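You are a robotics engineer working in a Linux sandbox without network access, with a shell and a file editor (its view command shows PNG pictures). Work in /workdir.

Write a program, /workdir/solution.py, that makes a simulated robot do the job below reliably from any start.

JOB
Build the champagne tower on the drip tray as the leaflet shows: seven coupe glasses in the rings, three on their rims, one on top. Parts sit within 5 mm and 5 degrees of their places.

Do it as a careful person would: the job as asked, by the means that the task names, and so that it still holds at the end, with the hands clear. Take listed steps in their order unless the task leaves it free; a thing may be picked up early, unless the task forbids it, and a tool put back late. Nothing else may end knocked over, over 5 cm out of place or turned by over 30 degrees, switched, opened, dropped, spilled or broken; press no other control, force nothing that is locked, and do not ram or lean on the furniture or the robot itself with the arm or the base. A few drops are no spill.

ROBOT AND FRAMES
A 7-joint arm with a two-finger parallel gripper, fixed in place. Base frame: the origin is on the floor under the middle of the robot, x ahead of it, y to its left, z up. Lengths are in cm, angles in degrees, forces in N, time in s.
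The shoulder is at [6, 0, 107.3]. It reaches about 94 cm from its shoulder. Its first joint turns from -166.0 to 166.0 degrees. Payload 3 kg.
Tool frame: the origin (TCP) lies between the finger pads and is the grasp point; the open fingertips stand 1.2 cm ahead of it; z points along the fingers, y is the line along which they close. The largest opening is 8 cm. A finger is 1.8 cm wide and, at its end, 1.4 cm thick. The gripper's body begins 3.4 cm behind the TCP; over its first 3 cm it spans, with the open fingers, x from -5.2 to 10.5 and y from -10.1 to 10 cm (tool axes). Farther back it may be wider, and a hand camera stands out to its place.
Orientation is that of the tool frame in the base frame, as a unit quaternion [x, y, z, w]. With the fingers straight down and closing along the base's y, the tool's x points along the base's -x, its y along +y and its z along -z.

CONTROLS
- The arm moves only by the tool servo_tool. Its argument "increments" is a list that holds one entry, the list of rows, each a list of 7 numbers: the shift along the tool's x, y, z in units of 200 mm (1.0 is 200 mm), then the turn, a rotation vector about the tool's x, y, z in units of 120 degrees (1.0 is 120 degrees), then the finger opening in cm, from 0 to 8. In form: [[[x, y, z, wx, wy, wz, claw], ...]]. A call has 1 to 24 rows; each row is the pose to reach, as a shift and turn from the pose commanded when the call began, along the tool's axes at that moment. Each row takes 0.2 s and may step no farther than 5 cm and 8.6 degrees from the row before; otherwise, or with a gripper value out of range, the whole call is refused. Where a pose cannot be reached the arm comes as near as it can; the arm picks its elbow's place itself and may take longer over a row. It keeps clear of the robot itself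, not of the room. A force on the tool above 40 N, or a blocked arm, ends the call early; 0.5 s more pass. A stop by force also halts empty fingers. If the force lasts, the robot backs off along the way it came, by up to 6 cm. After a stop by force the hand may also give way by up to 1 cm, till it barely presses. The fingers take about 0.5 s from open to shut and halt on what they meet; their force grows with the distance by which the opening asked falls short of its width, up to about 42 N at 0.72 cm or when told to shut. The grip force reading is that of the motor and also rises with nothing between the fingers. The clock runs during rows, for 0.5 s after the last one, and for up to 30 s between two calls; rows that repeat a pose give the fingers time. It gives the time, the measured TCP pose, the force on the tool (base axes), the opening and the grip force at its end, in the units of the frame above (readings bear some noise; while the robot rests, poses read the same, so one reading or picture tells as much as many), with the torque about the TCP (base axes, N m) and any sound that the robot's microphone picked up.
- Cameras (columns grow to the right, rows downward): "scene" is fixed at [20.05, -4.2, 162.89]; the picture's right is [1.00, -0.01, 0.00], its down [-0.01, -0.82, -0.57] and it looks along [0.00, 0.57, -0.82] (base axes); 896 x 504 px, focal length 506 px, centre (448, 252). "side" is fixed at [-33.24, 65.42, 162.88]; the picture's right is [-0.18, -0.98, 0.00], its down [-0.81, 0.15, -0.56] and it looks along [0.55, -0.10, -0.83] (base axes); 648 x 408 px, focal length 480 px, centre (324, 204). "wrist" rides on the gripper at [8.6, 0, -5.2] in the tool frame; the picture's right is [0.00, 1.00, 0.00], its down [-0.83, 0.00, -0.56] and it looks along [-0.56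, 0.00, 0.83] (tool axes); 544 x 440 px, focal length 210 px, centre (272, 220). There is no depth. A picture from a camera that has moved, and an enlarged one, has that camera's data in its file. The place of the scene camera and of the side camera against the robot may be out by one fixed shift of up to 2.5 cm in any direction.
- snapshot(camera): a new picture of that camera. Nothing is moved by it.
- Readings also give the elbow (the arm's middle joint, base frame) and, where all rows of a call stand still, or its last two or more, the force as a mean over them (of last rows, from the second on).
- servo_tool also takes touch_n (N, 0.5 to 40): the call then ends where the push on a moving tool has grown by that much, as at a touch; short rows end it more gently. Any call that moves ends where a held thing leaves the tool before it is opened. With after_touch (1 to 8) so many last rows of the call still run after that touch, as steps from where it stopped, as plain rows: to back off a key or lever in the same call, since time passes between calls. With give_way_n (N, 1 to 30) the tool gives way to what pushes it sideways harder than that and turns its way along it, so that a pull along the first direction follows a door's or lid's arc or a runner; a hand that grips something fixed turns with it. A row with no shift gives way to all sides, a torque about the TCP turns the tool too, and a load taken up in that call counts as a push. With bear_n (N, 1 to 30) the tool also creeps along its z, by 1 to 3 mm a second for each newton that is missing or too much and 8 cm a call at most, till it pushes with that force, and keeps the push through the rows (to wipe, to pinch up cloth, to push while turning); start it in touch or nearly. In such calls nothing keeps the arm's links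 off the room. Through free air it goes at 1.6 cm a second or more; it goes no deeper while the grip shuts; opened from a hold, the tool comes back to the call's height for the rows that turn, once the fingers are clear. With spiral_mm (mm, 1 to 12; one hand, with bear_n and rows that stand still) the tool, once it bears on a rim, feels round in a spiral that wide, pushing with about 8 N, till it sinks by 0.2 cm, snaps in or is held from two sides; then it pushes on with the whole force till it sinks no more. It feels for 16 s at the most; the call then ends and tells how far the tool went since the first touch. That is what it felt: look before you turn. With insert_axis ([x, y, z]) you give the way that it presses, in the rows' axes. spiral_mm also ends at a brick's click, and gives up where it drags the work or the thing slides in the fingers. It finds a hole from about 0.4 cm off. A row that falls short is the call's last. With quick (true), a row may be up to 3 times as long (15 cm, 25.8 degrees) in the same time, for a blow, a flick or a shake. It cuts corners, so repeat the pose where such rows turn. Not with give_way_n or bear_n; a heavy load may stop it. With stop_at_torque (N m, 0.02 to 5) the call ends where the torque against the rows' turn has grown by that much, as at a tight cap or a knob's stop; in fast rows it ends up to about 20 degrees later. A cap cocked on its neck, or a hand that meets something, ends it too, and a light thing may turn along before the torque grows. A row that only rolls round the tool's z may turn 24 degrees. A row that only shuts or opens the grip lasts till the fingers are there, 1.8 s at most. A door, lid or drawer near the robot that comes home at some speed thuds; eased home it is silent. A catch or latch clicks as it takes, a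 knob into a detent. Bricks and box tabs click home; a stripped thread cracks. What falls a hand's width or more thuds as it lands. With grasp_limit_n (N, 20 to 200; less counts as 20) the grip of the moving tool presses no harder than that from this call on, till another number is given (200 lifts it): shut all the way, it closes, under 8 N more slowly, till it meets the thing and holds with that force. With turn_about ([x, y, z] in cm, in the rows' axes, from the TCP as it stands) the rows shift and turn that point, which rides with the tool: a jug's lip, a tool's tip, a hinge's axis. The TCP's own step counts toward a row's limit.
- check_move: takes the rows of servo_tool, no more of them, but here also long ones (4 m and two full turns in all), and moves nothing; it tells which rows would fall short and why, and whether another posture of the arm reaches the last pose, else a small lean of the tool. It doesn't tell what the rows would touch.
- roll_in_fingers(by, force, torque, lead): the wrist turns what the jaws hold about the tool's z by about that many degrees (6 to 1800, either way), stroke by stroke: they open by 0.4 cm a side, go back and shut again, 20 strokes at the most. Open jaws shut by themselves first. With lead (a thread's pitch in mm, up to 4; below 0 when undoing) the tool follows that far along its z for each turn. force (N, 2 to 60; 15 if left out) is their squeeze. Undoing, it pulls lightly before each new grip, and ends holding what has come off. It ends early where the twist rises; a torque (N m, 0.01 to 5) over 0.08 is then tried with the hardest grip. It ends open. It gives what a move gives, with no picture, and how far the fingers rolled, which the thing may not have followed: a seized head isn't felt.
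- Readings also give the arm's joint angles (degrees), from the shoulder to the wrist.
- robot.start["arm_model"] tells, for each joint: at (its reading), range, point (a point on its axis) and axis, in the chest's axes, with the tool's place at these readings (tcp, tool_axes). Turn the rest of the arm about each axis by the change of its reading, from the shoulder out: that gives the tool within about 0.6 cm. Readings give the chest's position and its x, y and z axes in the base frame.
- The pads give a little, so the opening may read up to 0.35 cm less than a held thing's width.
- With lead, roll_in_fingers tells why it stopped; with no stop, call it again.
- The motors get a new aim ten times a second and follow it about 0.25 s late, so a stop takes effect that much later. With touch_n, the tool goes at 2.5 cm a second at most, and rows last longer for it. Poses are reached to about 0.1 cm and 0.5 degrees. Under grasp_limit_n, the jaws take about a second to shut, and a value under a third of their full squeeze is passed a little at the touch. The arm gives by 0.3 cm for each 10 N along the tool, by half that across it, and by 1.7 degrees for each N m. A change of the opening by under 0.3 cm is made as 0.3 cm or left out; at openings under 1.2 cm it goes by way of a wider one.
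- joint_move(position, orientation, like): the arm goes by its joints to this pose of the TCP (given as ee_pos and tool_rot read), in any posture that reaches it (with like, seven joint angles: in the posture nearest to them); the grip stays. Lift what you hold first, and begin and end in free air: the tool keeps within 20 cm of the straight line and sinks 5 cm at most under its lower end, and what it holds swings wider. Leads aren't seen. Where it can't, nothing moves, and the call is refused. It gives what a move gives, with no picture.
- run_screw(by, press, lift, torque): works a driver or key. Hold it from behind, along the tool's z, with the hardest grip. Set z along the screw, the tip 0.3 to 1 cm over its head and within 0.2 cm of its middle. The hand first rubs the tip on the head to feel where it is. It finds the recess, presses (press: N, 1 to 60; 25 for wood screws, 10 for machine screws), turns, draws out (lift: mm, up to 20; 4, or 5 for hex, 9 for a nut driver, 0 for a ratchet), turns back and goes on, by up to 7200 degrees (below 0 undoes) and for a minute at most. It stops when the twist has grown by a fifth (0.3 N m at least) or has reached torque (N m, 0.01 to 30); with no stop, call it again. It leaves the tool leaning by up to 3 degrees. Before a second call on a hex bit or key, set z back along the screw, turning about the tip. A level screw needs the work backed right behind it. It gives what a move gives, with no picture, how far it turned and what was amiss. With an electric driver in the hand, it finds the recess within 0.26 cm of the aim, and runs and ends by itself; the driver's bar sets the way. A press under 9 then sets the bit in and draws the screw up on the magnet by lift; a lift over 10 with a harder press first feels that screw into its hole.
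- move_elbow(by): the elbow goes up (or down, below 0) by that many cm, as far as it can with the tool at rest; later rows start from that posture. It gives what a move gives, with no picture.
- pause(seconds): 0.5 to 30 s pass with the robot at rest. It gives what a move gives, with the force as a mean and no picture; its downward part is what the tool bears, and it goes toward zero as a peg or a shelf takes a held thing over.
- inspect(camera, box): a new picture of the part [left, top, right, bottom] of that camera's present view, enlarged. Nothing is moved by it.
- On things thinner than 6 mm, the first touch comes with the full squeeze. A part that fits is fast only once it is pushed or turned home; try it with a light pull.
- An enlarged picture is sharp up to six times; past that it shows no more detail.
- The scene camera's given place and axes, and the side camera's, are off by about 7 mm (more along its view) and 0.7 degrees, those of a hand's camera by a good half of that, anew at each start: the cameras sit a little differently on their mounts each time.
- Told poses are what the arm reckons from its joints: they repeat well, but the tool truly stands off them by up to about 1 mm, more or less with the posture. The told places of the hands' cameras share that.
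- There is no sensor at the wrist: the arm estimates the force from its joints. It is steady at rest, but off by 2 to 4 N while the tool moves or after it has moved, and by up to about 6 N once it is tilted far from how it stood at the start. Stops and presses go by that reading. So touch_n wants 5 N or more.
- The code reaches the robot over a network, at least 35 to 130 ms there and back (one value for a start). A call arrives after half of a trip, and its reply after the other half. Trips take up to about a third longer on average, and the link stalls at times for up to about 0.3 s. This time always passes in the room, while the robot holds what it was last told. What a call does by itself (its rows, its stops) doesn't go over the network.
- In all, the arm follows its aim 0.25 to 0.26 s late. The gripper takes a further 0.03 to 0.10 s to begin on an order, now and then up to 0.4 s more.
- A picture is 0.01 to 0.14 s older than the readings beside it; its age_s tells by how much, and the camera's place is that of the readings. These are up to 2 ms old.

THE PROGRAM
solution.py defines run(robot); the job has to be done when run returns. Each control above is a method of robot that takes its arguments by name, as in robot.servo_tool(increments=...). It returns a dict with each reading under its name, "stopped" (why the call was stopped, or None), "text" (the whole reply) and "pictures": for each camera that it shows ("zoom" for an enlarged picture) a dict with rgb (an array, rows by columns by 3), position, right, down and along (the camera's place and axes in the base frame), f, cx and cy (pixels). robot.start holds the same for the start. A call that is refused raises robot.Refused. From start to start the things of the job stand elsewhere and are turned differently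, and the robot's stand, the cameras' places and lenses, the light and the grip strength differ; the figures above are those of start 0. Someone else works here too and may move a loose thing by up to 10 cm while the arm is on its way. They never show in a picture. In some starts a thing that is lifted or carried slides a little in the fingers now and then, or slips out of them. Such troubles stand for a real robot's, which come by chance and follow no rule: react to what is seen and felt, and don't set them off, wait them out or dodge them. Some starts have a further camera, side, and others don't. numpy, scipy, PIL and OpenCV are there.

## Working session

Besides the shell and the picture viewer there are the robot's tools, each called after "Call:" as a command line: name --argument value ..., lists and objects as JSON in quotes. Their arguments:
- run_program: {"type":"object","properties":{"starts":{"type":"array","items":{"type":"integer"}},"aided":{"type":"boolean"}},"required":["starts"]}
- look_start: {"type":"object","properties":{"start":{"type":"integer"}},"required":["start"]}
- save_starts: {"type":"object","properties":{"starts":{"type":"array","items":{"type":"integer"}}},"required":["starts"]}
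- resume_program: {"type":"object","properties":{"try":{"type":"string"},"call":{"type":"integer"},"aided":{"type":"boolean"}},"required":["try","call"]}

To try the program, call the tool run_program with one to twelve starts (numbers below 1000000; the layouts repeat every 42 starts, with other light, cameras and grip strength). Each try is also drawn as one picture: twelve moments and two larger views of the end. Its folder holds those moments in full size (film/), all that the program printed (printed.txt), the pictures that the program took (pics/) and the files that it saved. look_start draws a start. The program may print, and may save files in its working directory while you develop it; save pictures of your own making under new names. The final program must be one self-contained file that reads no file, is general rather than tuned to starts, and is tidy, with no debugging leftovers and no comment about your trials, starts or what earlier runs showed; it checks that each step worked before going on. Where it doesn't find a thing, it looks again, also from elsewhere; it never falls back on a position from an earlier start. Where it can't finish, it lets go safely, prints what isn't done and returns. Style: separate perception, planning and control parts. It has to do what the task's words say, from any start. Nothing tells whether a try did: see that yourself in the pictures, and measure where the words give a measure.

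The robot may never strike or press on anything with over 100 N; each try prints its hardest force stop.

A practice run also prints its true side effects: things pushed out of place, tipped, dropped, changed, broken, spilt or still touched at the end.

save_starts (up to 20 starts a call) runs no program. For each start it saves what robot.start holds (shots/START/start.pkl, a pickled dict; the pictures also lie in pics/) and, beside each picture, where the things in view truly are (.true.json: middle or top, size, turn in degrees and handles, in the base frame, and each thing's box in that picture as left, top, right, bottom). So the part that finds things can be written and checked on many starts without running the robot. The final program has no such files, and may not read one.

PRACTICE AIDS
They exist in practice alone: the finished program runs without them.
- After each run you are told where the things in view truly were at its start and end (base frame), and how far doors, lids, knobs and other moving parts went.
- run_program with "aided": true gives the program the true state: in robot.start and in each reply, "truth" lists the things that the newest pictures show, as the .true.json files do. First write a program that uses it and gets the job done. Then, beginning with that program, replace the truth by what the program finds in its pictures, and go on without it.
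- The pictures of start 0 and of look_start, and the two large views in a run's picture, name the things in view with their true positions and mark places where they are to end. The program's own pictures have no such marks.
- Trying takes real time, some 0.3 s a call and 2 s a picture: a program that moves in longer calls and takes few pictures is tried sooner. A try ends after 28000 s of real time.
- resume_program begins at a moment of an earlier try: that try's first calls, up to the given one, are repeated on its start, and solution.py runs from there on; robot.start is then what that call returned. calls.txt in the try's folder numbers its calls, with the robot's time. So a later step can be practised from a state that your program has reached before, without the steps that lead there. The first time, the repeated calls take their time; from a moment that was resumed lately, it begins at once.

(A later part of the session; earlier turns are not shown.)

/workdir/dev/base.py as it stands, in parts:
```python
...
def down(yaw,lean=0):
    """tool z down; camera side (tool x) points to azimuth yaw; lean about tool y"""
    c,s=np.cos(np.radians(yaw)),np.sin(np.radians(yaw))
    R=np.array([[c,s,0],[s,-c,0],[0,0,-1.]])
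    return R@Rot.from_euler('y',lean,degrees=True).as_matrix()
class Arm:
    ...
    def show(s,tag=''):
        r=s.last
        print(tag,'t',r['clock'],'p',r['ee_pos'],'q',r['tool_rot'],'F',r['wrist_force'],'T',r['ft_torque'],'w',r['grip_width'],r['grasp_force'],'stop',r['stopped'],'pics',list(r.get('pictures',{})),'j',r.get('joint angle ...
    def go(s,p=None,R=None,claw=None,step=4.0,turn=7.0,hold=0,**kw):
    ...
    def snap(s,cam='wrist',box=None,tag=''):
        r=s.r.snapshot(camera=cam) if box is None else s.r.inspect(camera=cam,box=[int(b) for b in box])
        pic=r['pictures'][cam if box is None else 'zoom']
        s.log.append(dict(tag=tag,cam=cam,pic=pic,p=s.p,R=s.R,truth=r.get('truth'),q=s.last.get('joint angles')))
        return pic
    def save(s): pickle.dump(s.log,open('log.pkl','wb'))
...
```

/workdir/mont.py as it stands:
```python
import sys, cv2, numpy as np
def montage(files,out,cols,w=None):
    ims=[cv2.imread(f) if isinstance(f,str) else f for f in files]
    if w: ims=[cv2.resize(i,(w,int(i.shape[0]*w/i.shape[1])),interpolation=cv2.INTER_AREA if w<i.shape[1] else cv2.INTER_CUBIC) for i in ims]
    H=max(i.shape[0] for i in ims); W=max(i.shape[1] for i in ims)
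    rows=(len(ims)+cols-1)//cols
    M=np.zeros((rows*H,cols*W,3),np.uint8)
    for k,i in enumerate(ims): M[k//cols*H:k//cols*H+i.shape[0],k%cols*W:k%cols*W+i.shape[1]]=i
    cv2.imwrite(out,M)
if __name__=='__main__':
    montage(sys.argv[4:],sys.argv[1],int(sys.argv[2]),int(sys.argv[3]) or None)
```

```bash
cd /workdir; ls runs/005_start4 runs/005_start4/pics; cut -c1-260 runs/005_start4/printed.txt | head -70; cat runs/005_start4/calls.txt | tr '\n' ';'; python3 mont.py v/m2.png 3 0 $(ls runs/005_start4/pics/*.png | grep -v 000_ | head -9)
```

```text
runs/005_start4:
calls.txt
film
film.png
log.pkl
pics
printed.txt
solution.py

runs/005_start4/pics:
000_scene.json
000_scene.png
000_side.json
000_side.png
000_wrist.json
000_wrist.png
003_wrist.json
003_wrist.png
005_wrist.json
005_wrist.png
006_wrist.json
006_wrist.png
007_zoom.json
007_zoom.png
010_wrist.json
010_wrist.png
012_wrist.json
012_wrist.png
015_wrist.json
015_wrist.png
017_wrist.json
017_wrist.png
018_zoom.json
018_zoom.png
020_wrist.json
020_wrist.png
023_wrist.json
023_wrist.png
025_wrist.json
025_wrist.png
026_zoom.json
026_zoom.png
034_wrist.json
034_wrist.png
<class 'list'> [{'name': 'drip tray', 'centre': [60.8, 20.5, 74.9], 'size': [25.8, 25.8, 1.9], 'yaw': -45.0, 'tilt': 0, 'foot_top_z': [74.0, 75.9]}, {'name': 'coupe glass', 'centre': [33.2, 19.9, 78.4], 'size': [7.3, 7.3, 8.8], 'yaw': -130.0, 'tilt': 0, 'foot_
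 t 0.8 p [37.1, 15.84, 109.29] q [0.0, 1.0, 0.0, 0.0] F [-1.5, 1.5, -1.4] T [-0.02, -0.18, -0.07] w 8.0 0.1 stop None pics [] j [26.7, -37.0, 0.2, 150.2, 0.1, 66.8, 26.9]
clock: 0.8
ee_pos: [37.1, 15.84, 109.29]
tool_rot: [0.0, 1.0, 0.0, 0.0]
wrist_force: [-1.5, 1.5, -1.4]
ft_torque: [-0.02, -0.18, -0.07]
grip_width: 8.0
grasp_force: 0.1
joint angles: [26.7, -37.0, 0.2, 150.2, 0.1, 66.8, 26.9]
elbow: [-5.11, -5.6, 137.51]
joints allow a turn about the tool's z of: [110.0, -290.0]
chest position: [-0.0, -0.01, 107.32]
chest axes: [[1.0, 0.0, 0.0001], [0.0, 1.0, 0.0], [-0.0001, 0.0, 1.0]]
dict_keys(['stopped', 'text', 'clock', 'ee_pos', 'tool_rot', 'wrist_force', 'ft_torque', 'grip_width', 'grasp_force', 'joint angles', 'elbow', "joints allow a turn about the tool's z of", 'chest position', 'chest axes', 'truth', 'pictures'])
 t 2.9 p [60.85, 20.47, 103.98] q [0.0, 1.0, 0.0, -0.002] F [0.1, 0.6, -0.8] T [-0.13, -0.09, -0.12] w 8.0 0.0 stop None pics [] j [23.1, 8.2, -2.8, 112.8, 0.5, 59.2, 20.1]
 t 4.2 p [60.88, 20.56, 92.0] q [0.0, 1.0, 0.0, 0.002] F [-0.5, 3.1, -0.6] T [-0.3, -0.13, 0.05] w 8.0 0.1 stop None pics [] j [22.7, 17.5, -2.2, 119.2, 0.9, 43.1, 20.0]
taken dict_keys(['stopped', 'text', 'taken', 'truth', 'pictures'])
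 t 6.6 p [60.71, 20.46, 91.96] q [-0.384, 0.924, 0.0, -0.001] F [-1.4, 1.2, -1.7] T [-0.1, -0.2, -0.01] w 8.0 0.1 stop None pics [] j [16.4, 17.5, 4.2, 119.3, -1.7, 43.4, -23.5]
 t 8.7 p [60.8, 20.52, 91.98] q [0.708, -0.706, -0.001, 0.002] F [-1.3, 0.2, 0.2] T [-0.04, -0.23, 0.05] w 8.0 0.0 stop None pics [] j [10.3, 17.9, 10.5, 119.0, -4.7, 43.7, -66.4]
 t 12.0 p [56.59, -1.28, 92.0] q [0.005, 1.0, 0.003, 0.001] F [-0.7, 1.8, -1.0] T [-0.21, -0.11, -0.01] w 8.0 0.1 stop None pics [] j [4.3, 6.2, -5.7, 135.7, 1.5, 38.0, -2.0]
 t 13.2 p [56.73, -1.36, 85.92] q [-0.001, 1.0, -0.003, 0.001] F [0.2, 1.1, 0.5] T [-0.2, -0.09, -0.03] w 8.0 0.1 stop None pics [] j [4.0, 14.3, -5.3, 136.1, 2.0, 29.6, -2.9]
 t 15.6 p [56.77, -1.21, 82.04] q [0.0, 1.0, 0.001, 0.001] F [-1.6, 1.0, -0.4] T [-0.06, -0.31, 0.11] w 8.0 0.1 stop None pics [] j [5.5, 20.0, -6.2, 135.5, 5.6, 24.6, -5.5]
 t 17.5 p [56.77, -1.21, 82.05] q [0.0, 1.0, 0.001, 0.001] F [-2.0, 0.9, -0.4] T [-0.06, -0.34, 0.12] w 7.01 20.2 stop None pics [] j [5.4, 20.0, -6.2, 135.5, 5.7, 24.6, -5.6]
clock: 17.5
ee_pos: [56.77, -1.21, 82.05]
tool_rot: [0.0, 1.0, 0.001, 0.001]
wrist_force: [-2.0, 0.9, -0.4]
mean force: [-1.86, 0.91, -0.27]
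ft_torque: [-0.06, -0.34, 0.12]
grip_width: 7.01
grasp_force: 20.2
joint angles: [5.4, 20.0, -6.2, 135.5, 5.7, 24.6, -5.6]
elbow: [24.51, 0.9, 134.21]
joints allow a turn about the tool's z of: [160.0, -250.0]
chest position: [0.01, -0.01, 107.32]
chest axes: [[1.0, 0.0, 0.0], [0.0, 1.0, 0.0], [0.0, 0.0, 1.0]]
 t 19.4 p [56.66, -1.33, 87.93] q [0.0, 1.0, 0.001, 0.001] F [-0.4, -1.0, -2.7] T [0.06, -0.11, 0.04] w 7.01 20.1 stop None pics [] j [6.2, 11.5, -7.5, 136.2, 3.2, 32.4, -3.9]
clock: 21.3
ee_pos: [56.68, -1.33, 88.01]
tool_rot: [0.0, 1.0, 0.001, 0.001]
wrist_force: [-0.7, -0.8, -2.6]
mean force: [-0.54, -0.84, -2.67]
ft_torque: [0.03, -0.16, -0.01]
grip_width: 7.01
grasp_force: 19.7
joint angles: [6.2, 11.4, -7.5, 136.2, 3.2, 32.4, -3.9]
elbow: [20.29, 0.51, 136.7]
chest position: [0.01, -0.01, 107.32]
chest axes: [[1.0, 0.0, 0.0], [0.0, 1.0, 0.0], [0.0, 0.0, 1.0]]
 t 23.1 p [56.69, -1.33, 82.5] q [-0.001, 1.0, 0.001, 0.001] F [-0.1, 0.8, -1.1] T [-0.05, -0.12, 0.08] w 7.01 19.5 stop None pics [] j [5.3, 19.2, -6.2, 135.8, 5.3, 25.1, -5.5]
 t 25.5 p [56.64, -1.33, 82.05] q [0.0, 1.0, 0.001, 0.001] F [-0.8, -0.2, 0.7] T [0.03, -0.07, 0.15] w 7.01 19.1 stop stopped in row 9: the force on the tool changed by as much as was asked; the commanded pose now lies on the row's line, as far along as the to
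clock: 25.5
ee_pos: [56.64, -1.33, 82.05]
tool_rot: [0.0, 1.0, 0.001, 0.001]
wrist_force: [-0.8, -0.2, 0.7]
ft_torque: [0.03, -0.07, 0.15]
grip_width: 7.01
grasp_force: 19.1
joint angles: [5.1, 19.8, -6.1, 135.8, 5.5, 24.5, -5.6]
elbow: [24.4, 0.81, 134.2]
joints allow a turn about the tool's z of: [160.0, -250.0]
chest position: [0.01, -0.01, 107.32]
chest axes: [[1.0, 0.0, 0.0], [0.0, 1.0, 0.0], [0.0, 0.0, 1.0]]
stopped in row 9: the force on the tool changed by as much as was asked; the commanded pose now lies on the row's line, as far along as the tool got
 t 27.1 p [56.75, -1.33, 82.06] q [0.0, 1.0, 0.001, 0.001] F [-1.0, -0.2, -0.1] T [-0.02, -0.18, 0.07] w 8.0 0.0 stop None pics [] j [5.1, 19.9, -6.0, 135.6, 5.5, 24.6, -5.6]
 t 29.7 p [56.68, -1.23, 91.99] q [-0.001, 1.0, 0.001, 0.001] F [0.4, 0.1, -2.4] T [0.04, 0.02, -0.09] w 8.0 0.1 stop None pics [] j [6.2, 6.4, -7.6, 135.6, 1.7, 38.0, -2.8]
1 0.8 s servo_tool;2 2.9 s servo_tool;3 3.0 s snapshot;4 4.2 s servo_tool;5 4.3 s snapshot;6 4.5 s snapshot;7 4.6 s inspect;8 6.6 s servo_tool;9 6.7 s snapshot;10 8.7 s servo_tool;11 8.8 s snapshot;12 12.0 s servo_tool;13 12.1 s snapshot;14 13.2 s servo_tool;15 13.2 s snapshot;16 13.3 s inspect;17 15.6 s servo_tool;18 15.7 s snapshot;19 17.5 s servo_tool;20 17.6 s snapshot;21 19.4 s servo_tool;22 19.6 s snapshot;23 19.7 s inspect;24 21.3 s pause;25 23.1 s servo_tool;26 25.5 s servo_tool;27 27.1 s servo_tool;28 29.7 s servo_tool;29 29.8 s snapshot;
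```

View /workdir/v/m2.png

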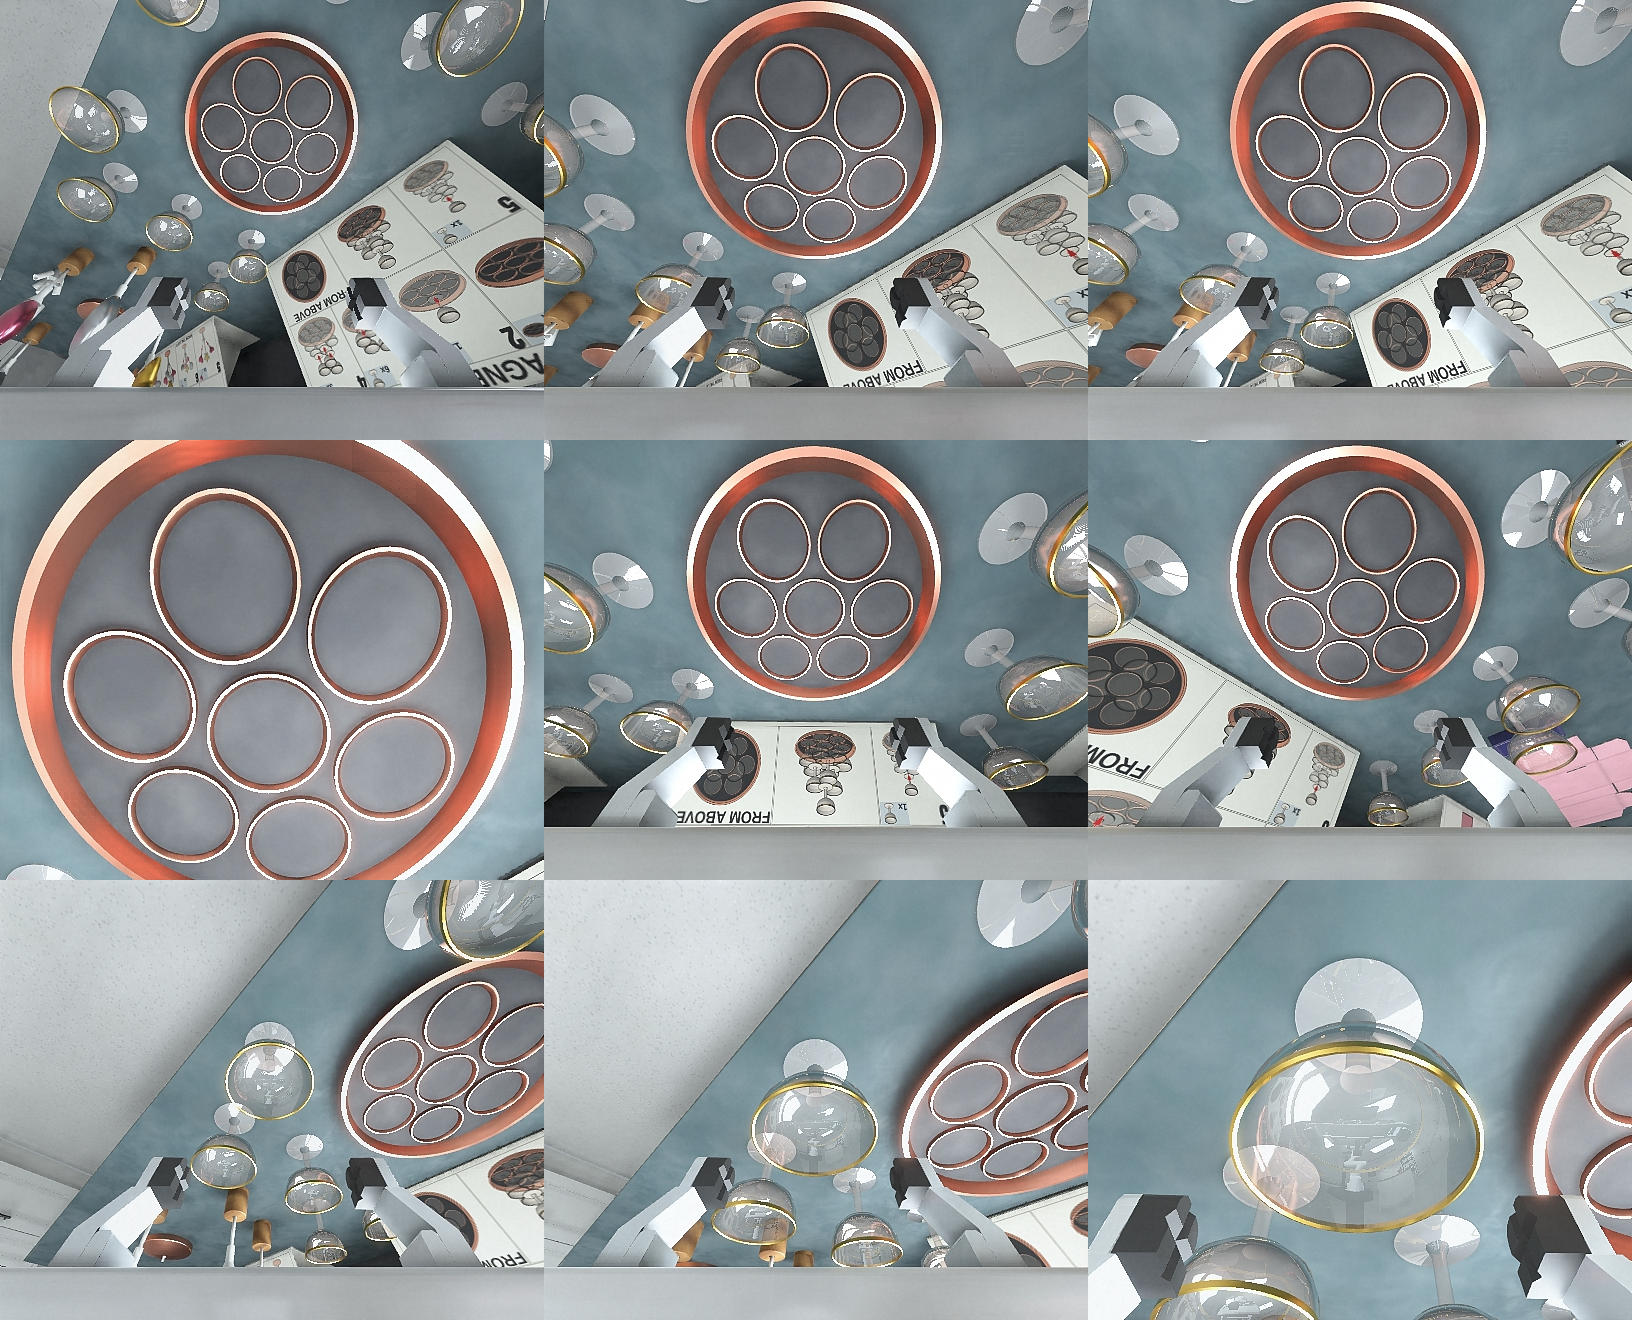

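```bash
cd /workdir; python3 mont.py v/m2.png 2 896 runs/005_start4/pics/{020_wrist,023_wrist,025_wrist,026_zoom}.png
```

```text
(no output)
```

View /workdir/v/m2.png

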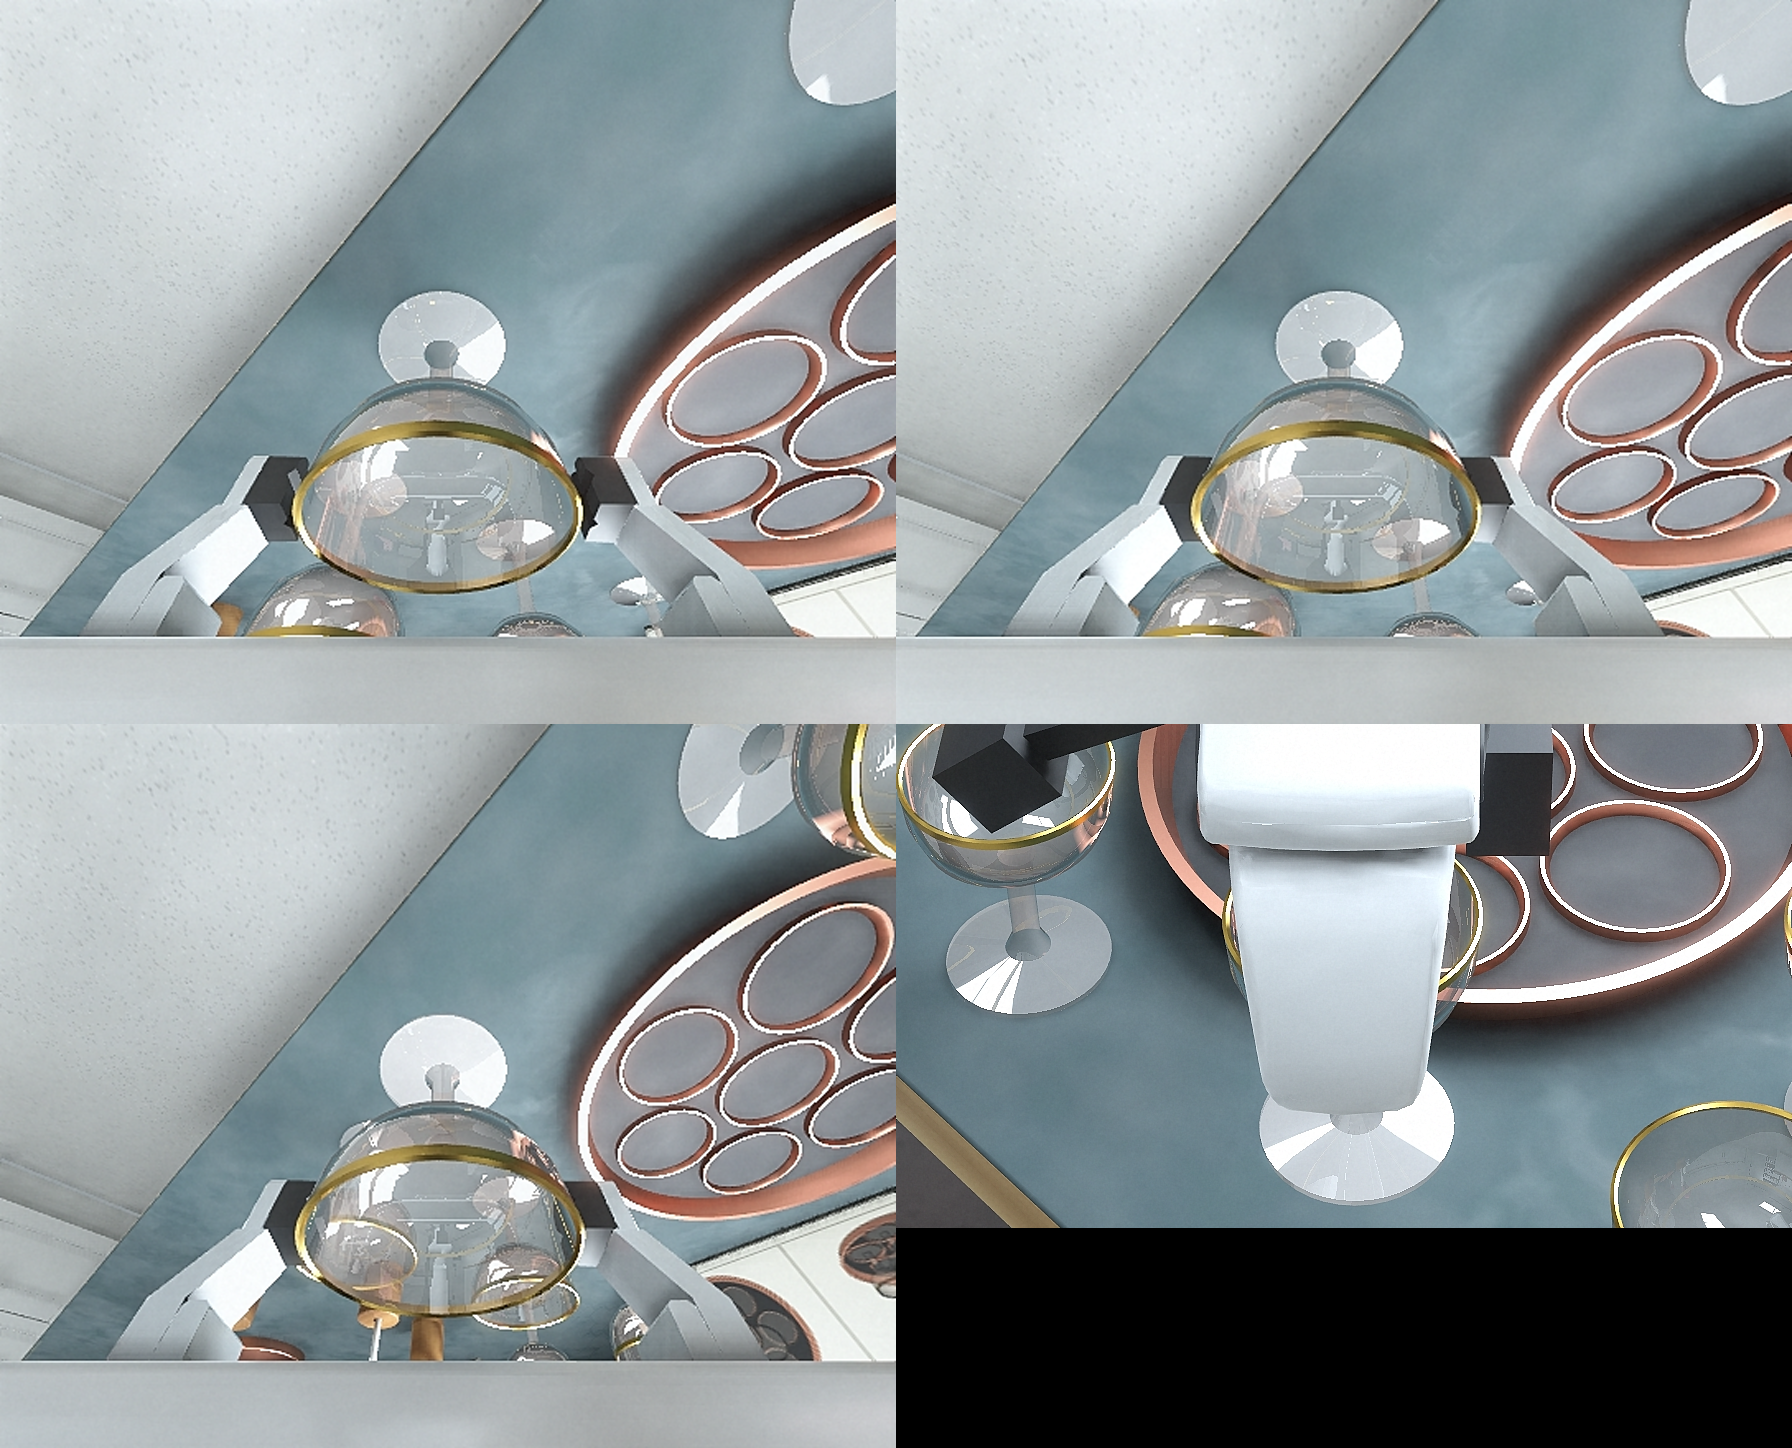

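```bash
cd /workdir; cat > dev/rect.py <<'E'
import cv2, numpy as np
def proj(pic,P):
    d=np.asarray(P,float)-pic['position']
    z=d@pic['along']
    return np.stack([pic['cx']+pic['f']*(d@pic['right'])/z,pic['cy']+pic['f']*(d@pic['down'])/z],-1)
def rect(pic,c,z,half,res):
    n=int(2*half/res); g=(np.arange(n)+.5)*res-half
    X,Y=np.meshgrid(c[0]+g,c[1]-g)
    u=proj(pic,np.stack([X,Y,np.full_like(X,z)],-1)).astype(np.float32)-0.5
    return cv2.remap(pic['rgb'],u[...,0],u[...,1],cv2.INTER_CUBIC)
E
python3 - <<'E'
import pickle,sys,cv2,numpy as np
sys.path.insert(0,'dev'); from rect import *; from mont import montage
L=pickle.load(open('runs/005_start4/log.pkl','rb'))
D={l['tag']:l for l in L}
for l in L:
    p=l['pic']
    if l['cam']=='wrist':
        R=l['R']; print(l['tag'],np.round(R.T@(p['position']-l['p']),2),np.round(R.T@p['right'],4),np.round(R.T@p['along'],4),p['f'],p['cx'],p['cy'],p['age_s'])
ims=[rect(D[t]['pic'],[60.8,20.5],75.0,14,0.035)[...,::-1] for t in ['t1','t2z','t3','t4']]
for im in ims:
    cv2.line(im,(400,0),(400,800),(0,255,0),1) if 0 else None
montage([np.ascontiguousarray(i) for i in ims],'v/m2.png',2)
E
```

```text
t1 [ 8.66  0.   -5.15] [-0.e+00  1.e+00  1.e-04] [-5.634e-01 -1.000e-04  8.262e-01] 210.4 272.0 220.0 0.052
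t2 [ 8.65  0.01 -5.19] [0.e+00 1.e+00 3.e-04] [-5.619e-01 -3.000e-04  8.273e-01] 210.4 272.0 220.0 0.036
t2z [ 8.66  0.01 -5.18] [3.e-04 1.e+00 4.e-04] [-5.623e-01 -1.000e-04  8.270e-01] 420.8 272.0 400.0 0.022
t3 [ 8.59 -0.02 -5.22] [-5.0e-04  1.0e+00 -1.1e-03] [-5.627e-01  7.000e-04  8.268e-01] 210.4 272.0 220.0 0.037
t4 [ 8.64  0.02 -5.22] [-1.7e-03  1.0e+00  7.0e-04] [-0.5617 -0.0016  0.8274] 210.4 272.0 220.0 0.052
g1 [ 8.61  0.02 -5.22] [6.0e-04 1.0e+00 1.6e-03] [-0.5613 -0.001   0.8276] 210.4 272.0 220.0 0.031
g2 [ 8.63  0.04 -5.24] [-7.e-04  1.e+00 -7.e-04] [-5.618e-01  3.000e-04  8.273e-01] 210.4 272.0 220.0 0.025
g2z [ 8.63  0.04 -5.24] [-6.e-04  1.e+00 -6.e-04] [-5.621e-01  2.000e-04  8.270e-01] 420.8 272.0 200.0 0.025
g3 [ 8.63  0.01 -5.22] [ 0.0012  1.     -0.0019] [-0.5614  0.0022  0.8275] 210.4 272.0 220.0 0.037
g4 [ 8.63  0.   -5.22] [ 0.0013  1.     -0.0023] [-0.5617  0.0025  0.8273] 210.4 272.0 220.0 0.029
g5 [ 8.6   0.04 -5.25] [ 0.0014  1.     -0.0019] [-0.5617  0.0023  0.8273] 210.4 272.0 220.0 0.044
g6 [ 8.61 -0.   -5.24] [-5.0e-04  1.0e+00 -1.9e-03] [-0.562   0.0012  0.8271] 210.4 272.0 220.0 0.034
```

View /workdir/v/m2.png

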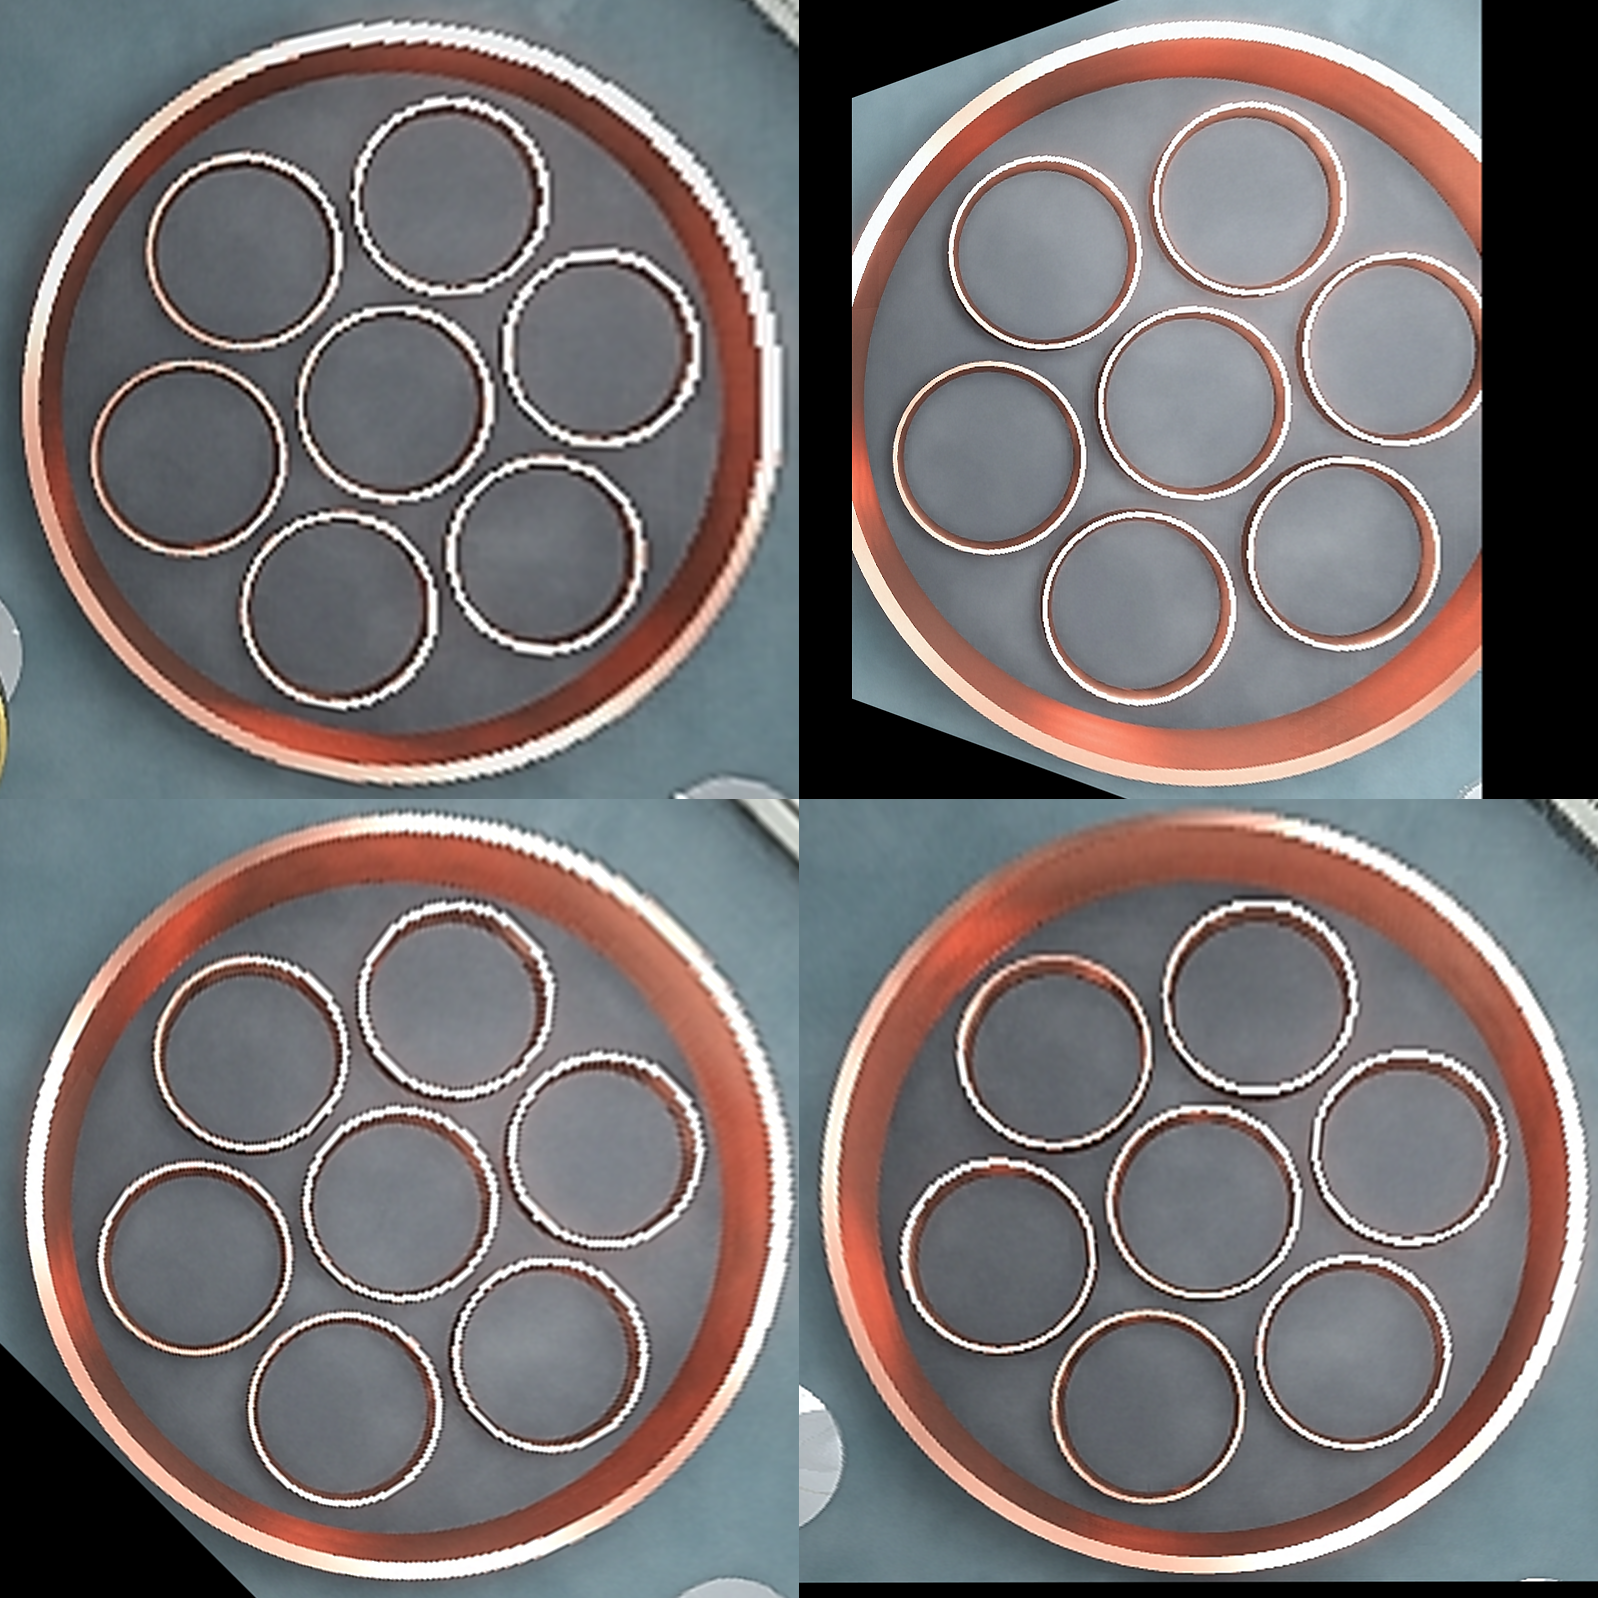

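```bash
cd /workdir; cat > dev/truth.py <<'E'
import json,glob,numpy as np
def truth(s):
    things={}
    for f in glob.glob(f'/workdir/shots/{s}/pics/*.true.json'):
        for t in json.load(open(f))['things']: things[(t['name'],tuple(t['centre']))]=t
    return list(things.values())
E
python3 - <<'E'
import sys; sys.path.insert(0,'dev')
from truth import *
import cv2
S=9; im=np.full((110*S,170*S,3),255,np.uint8)
def px(p): return (int((p[0]+85)*S),int((45-p[1])*S))
from collections import defaultdict
A=defaultdict(list)
for s in range(40):
    T=truth(s); tr=[t for t in T if t['name']=='drip tray'][0]
    a=np.radians(tr['yaw']); R=np.array([[np.cos(a),np.sin(a)],[-np.sin(a),np.cos(a)]])
    f=lambda c:R@(np.array(c[:2])-tr['centre'][:2])
    cv2.circle(im,px(f([6,0])),6,(0,0,0),-1)
    for t in T:
        p=f(t['centre'])
        if t['name']=='coupe glass':
            r=np.hypot(t['centre'][0]-6,t['centre'][1])
            cv2.circle(im,px(p),3,(0,0,255) if r>79 else (255,0,0) if r<30 else (0,160,0),-1)
        else:
            A[t['name']].append([*p,(t['yaw']-tr['yaw']+180)%360-180,*t['size'],*t['foot_top_z']])
            b=np.radians(t['yaw']-tr['yaw']); Q=np.array([[np.cos(b),-np.sin(b)],[np.sin(b),np.cos(b)]])
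            pts=[px(p+Q@np.array([i*t['size'][0],j*t['size'][1]])/2) for i,j in((1,1),(1,-1),(-1,-1),(-1,1))]
            cv2.polylines(im,[np.array(pts)],True,(120,120,120),1)
cv2.imwrite('v/m2.png',im)
np.set_printoptions(precision=1,suppress=True,linewidth=200)
for k,v in A.items(): v=np.array(v); print(k,len(v),v.mean(0),'min',v.min(0)[:3],'max',v.max(0)[:3])
E
```

```text
Traceback (most recent call last):
  File "<stdin>", line 19, in <module>
KeyError: 'yaw'
```

View /workdir/v/m2.png

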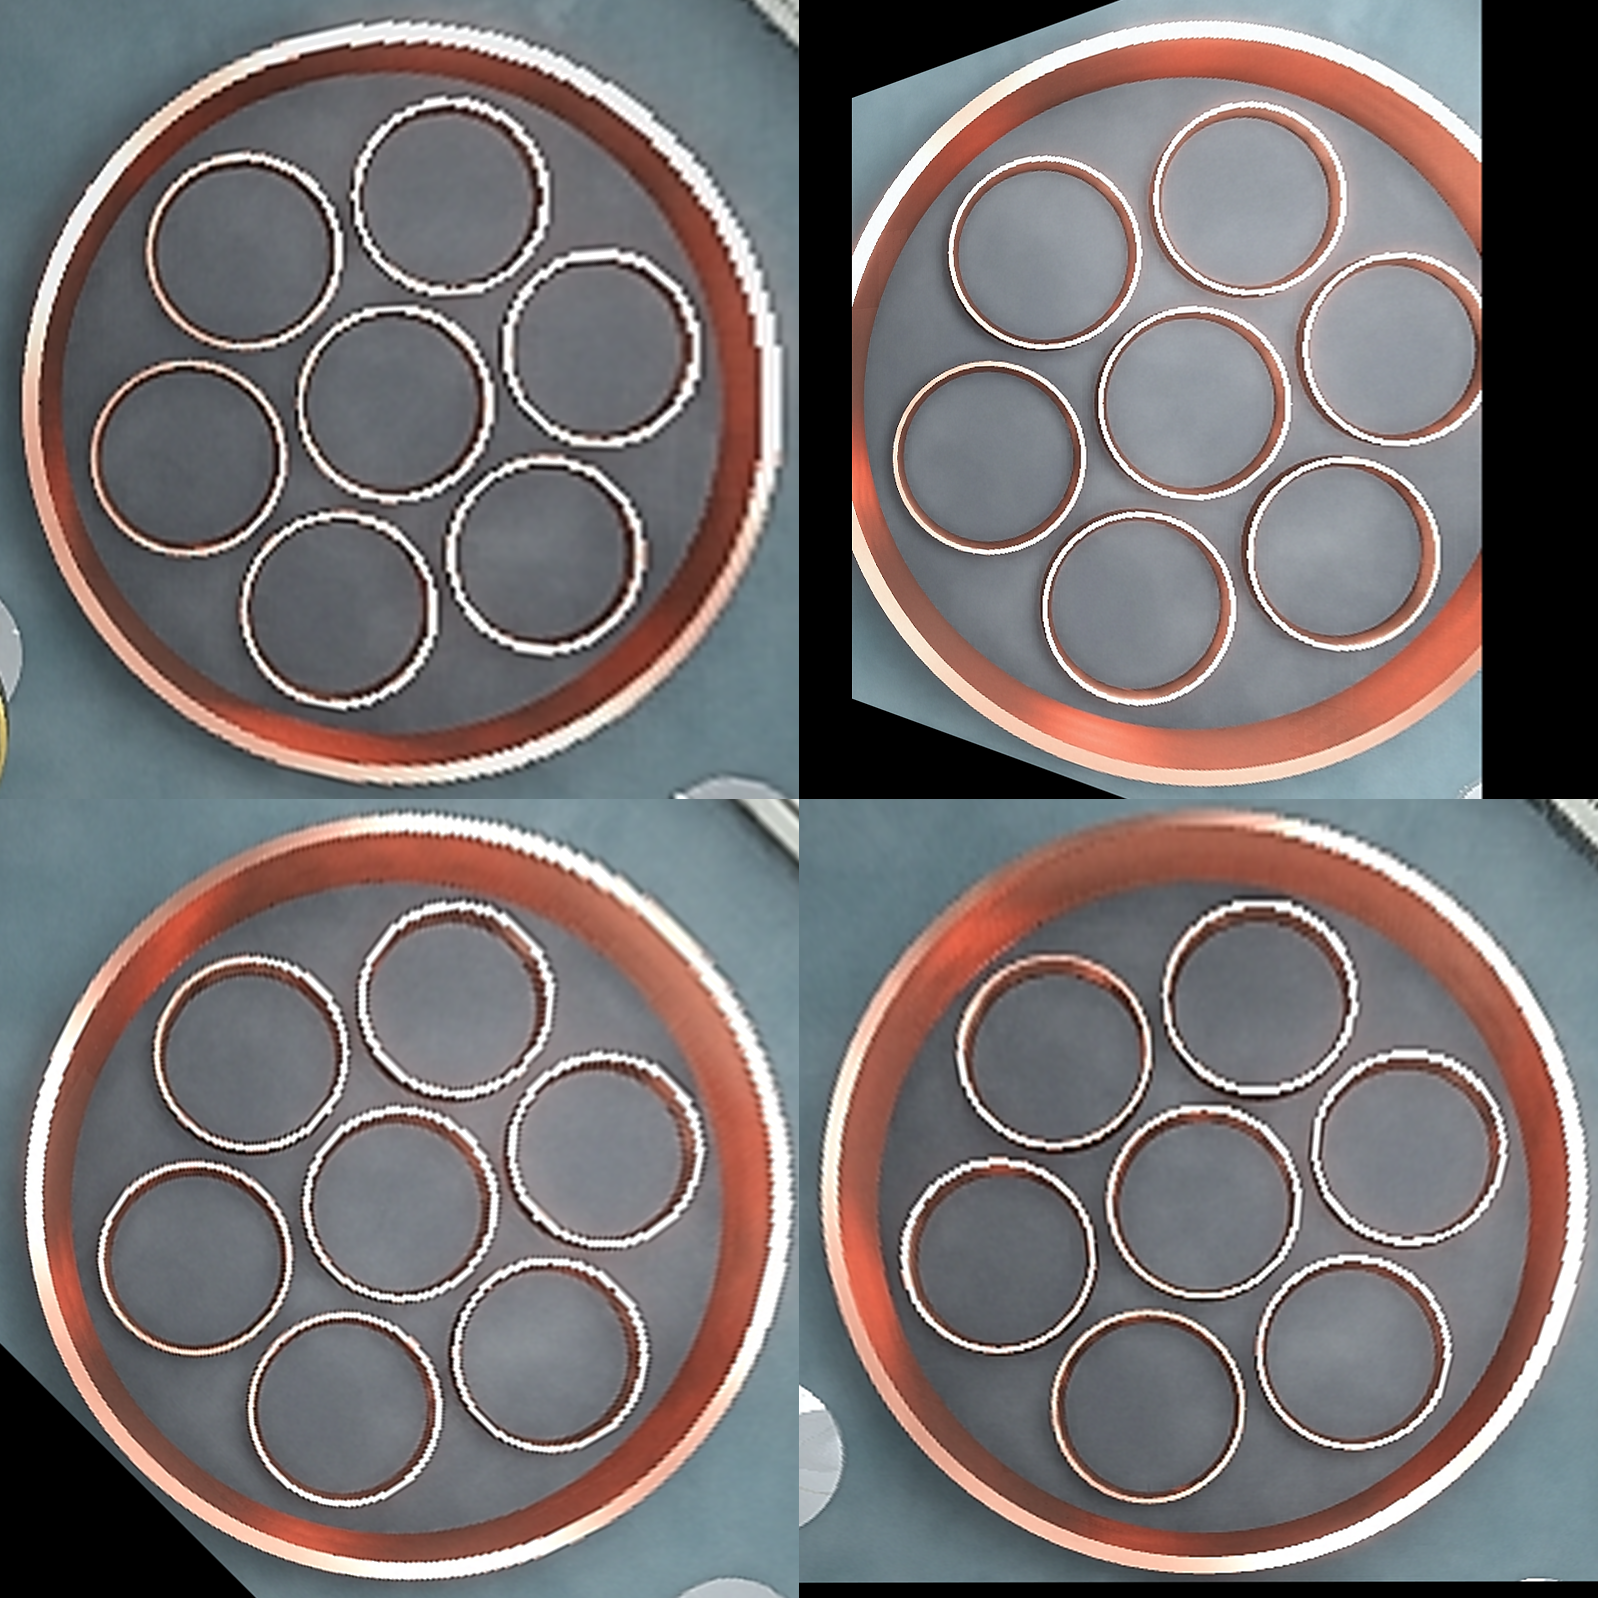

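```bash
cd /workdir; python3 - <<'E'
import sys; sys.path.insert(0,'dev')
from truth import *
import cv2
S=7; im=np.full((110*S,170*S,3),255,np.uint8)
def px(p): return (int((p[0]+85)*S),int((45-p[1])*S))
from collections import defaultdict
A=defaultdict(list)
for s in range(40):
    T=truth(s); tr=[t for t in T if t['name']=='drip tray'][0]
    a=np.radians(tr['yaw']); R=np.array([[np.cos(a),np.sin(a)],[-np.sin(a),np.cos(a)]])
    f=lambda c:R@(np.array(c[:2])-tr['centre'][:2])
    cv2.circle(im,px(f([6,0])),6,(0,0,0),-1)
    for t in T:
        p=f(t['centre'])
        if t['name']=='coupe glass':
            r=np.hypot(t['centre'][0]-6,t['centre'][1])
            cv2.circle(im,px(p),3,(0,0,255) if r>79 else (255,0,0) if r<30 else (0,160,0),-1)
        elif 'yaw' in t:
            A[t['name']].append([*p,(t['yaw']-tr['yaw']+180)%360-180,*t['size'],*t['foot_top_z']])
            b=np.radians(t['yaw']-tr['yaw']); Q=np.array([[np.cos(b),-np.sin(b)],[np.sin(b),np.cos(b)]])
            pts=[px(p+Q@np.array([i*t['size'][0],j*t['size'][1]])/2) for i,j in((1,1),(1,-1),(-1,-1),(-1,1))]
            cv2.polylines(im,[np.array(pts)],True,(120,120,120),1)
cv2.imwrite('v/m4.png',im)
np.set_printoptions(precision=1,suppress=True,linewidth=200)
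for k,v in A.items(): v=np.array(v); print(k,len(v),v.mean(0),'min',v.min(0)[:3],'max',v.max(0)[:3])
E
```

```text
drip tray 40 [ 0.   0.   0.  25.8 25.8  1.9 74.  75.9] min [0. 0. 0.] max [0. 0. 0.]
truffle pack 16 [-36.5  -4.9  86.4  10.5   5.    1.9  74.   75.9] min [-37.9  -8.6  86. ] max [-34.7  -4.5  91. ]
round balloon 22 [37.3 -2.5  2.   9.6  3.8 21.2 74.5 95.9] min [35.8 -3.2  2. ] max [37.4 -2.5  3. ]
heart balloon 17 [ 47.9 -12.5 -12.    9.8   3.8  19.9  74.5  94.5] min [ 47.9 -12.5 -12. ] max [ 47.9 -12.4 -12. ]
star balloon 16 [ 43.5   9.7  -5.   11.9   3.8  27.9  74.6 102.5] min [43.5  9.6 -5. ] max [43.6  9.8 -5. ]
stand hub 6 [ 59.  -14.5  10.    5.5   5.5   5.8  74.   79.8] min [ 59.  -14.6  10. ] max [ 59.  -14.4  10. ]
tower leaflet 17 [  0.2  27.4   0.9  42.   19.3  26.5  74.  100.5] min [-8.6 26.1 -5. ] max [11.2 28.7  4. ]
```

View /workdir/v/m4.png

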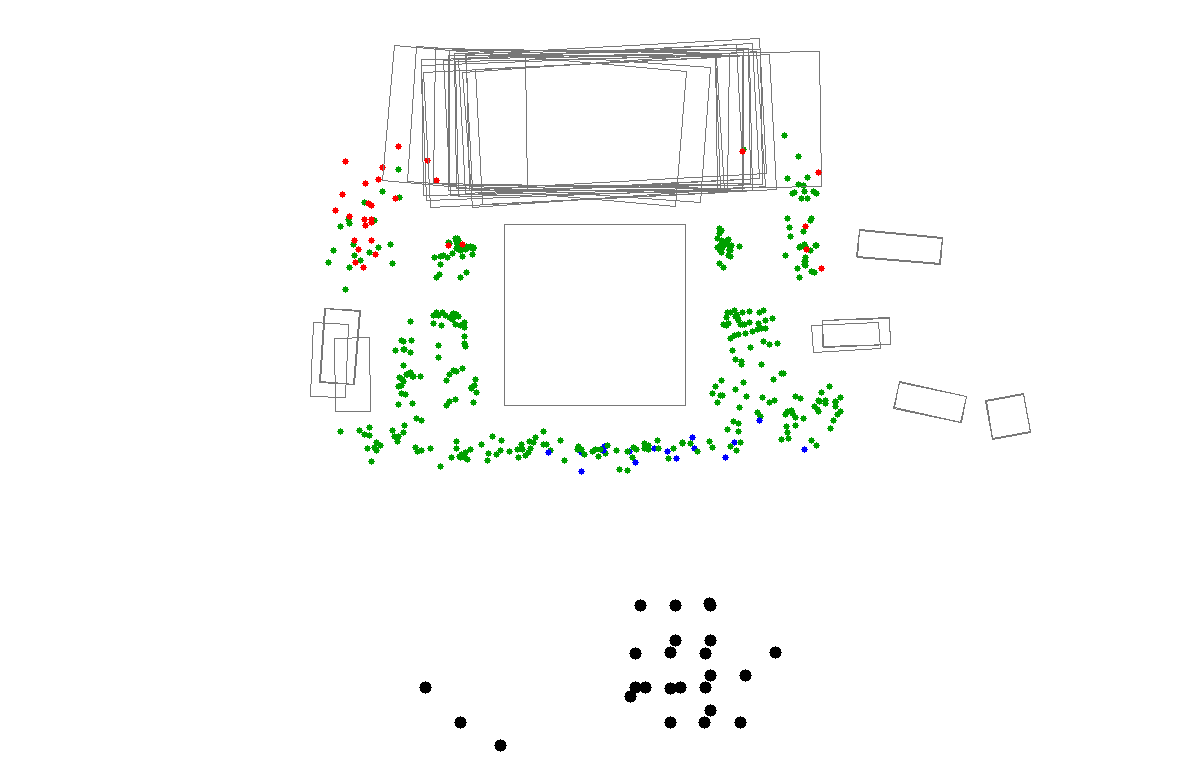

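```bash
cd /workdir; cat dev/base.py > solution.py; cat >> solution.py <<'E'
def near(a,g):
    T=[t for t in a.last['truth'] if t['name']=='coupe glass']
    t=min(T,key=lambda t:np.hypot(t['centre'][0]-g[0],t['centre'][1]-g[1])); return t
def run(robot):
    a=Arm(robot)
    a.go(a.p+[0,0,3])
    g=np.array([56.7,-1.3])
    sc=robot.start['pictures']['scene']
    a.go([*g,92],down(180))
    for zt in (82.0,82.6,83.1):
        R=down(90)
        c=g+3.5*R[:2,1]
        a.go([*c,86],R,claw=2.4,hold=2); a.snap(tag='pre')
        a.go([*c,zt],R,step=0.5,touch_n=6); a.show('down'); a.snap(tag='at')
        a.go(claw=0,hold=3,grasp_limit_n=20); a.show('shut'); a.snap(tag='shut'); print(near(a,g))
        a.go([*c,zt+4],R,step=1,hold=3); a.show('up'); a.snap(tag='up'); print(near(a,g))
        u=proj(sc,[*g,84]); a.snap('scene',box=[u[0]-80,u[1]-50,u[0]+80,u[1]+50],tag='s')
        a.go([*c,zt+0.6],R,step=1)
        a.go([*c,zt-0.5],R,step=0.1,touch_n=5); a.show('touch')
        a.go(claw=2.4,hold=3); a.show('open')
        a.go([*c,88],R,step=1); a.snap(tag='rel'); t=near(a,g); print(t); g=np.array(t['centre'][:2])
    a.go([50,5,100],down(180),claw=8)
    # repeatability with the commanded pose tracked
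    for rep in range(2):
      for d in ([2,0,0],[0,2,0],[0,0,2],[-2,0,0],[0,-2,0],[0,0,-2],[.05,0,0],[.05,0,0],[.05,0,0],[-.15,0,0]):
        r=robot.servo_tool(increments=[[[d[0]/20,d[1]/20,d[2]/20,0,0,0,8]]]); x=r['ee_pos']
        r=robot.pause(seconds=0.6); print(d,x,r['ee_pos'],r['tool_rot'],r['mean force'])
    a.save()
E
```

```text
(no output)
```

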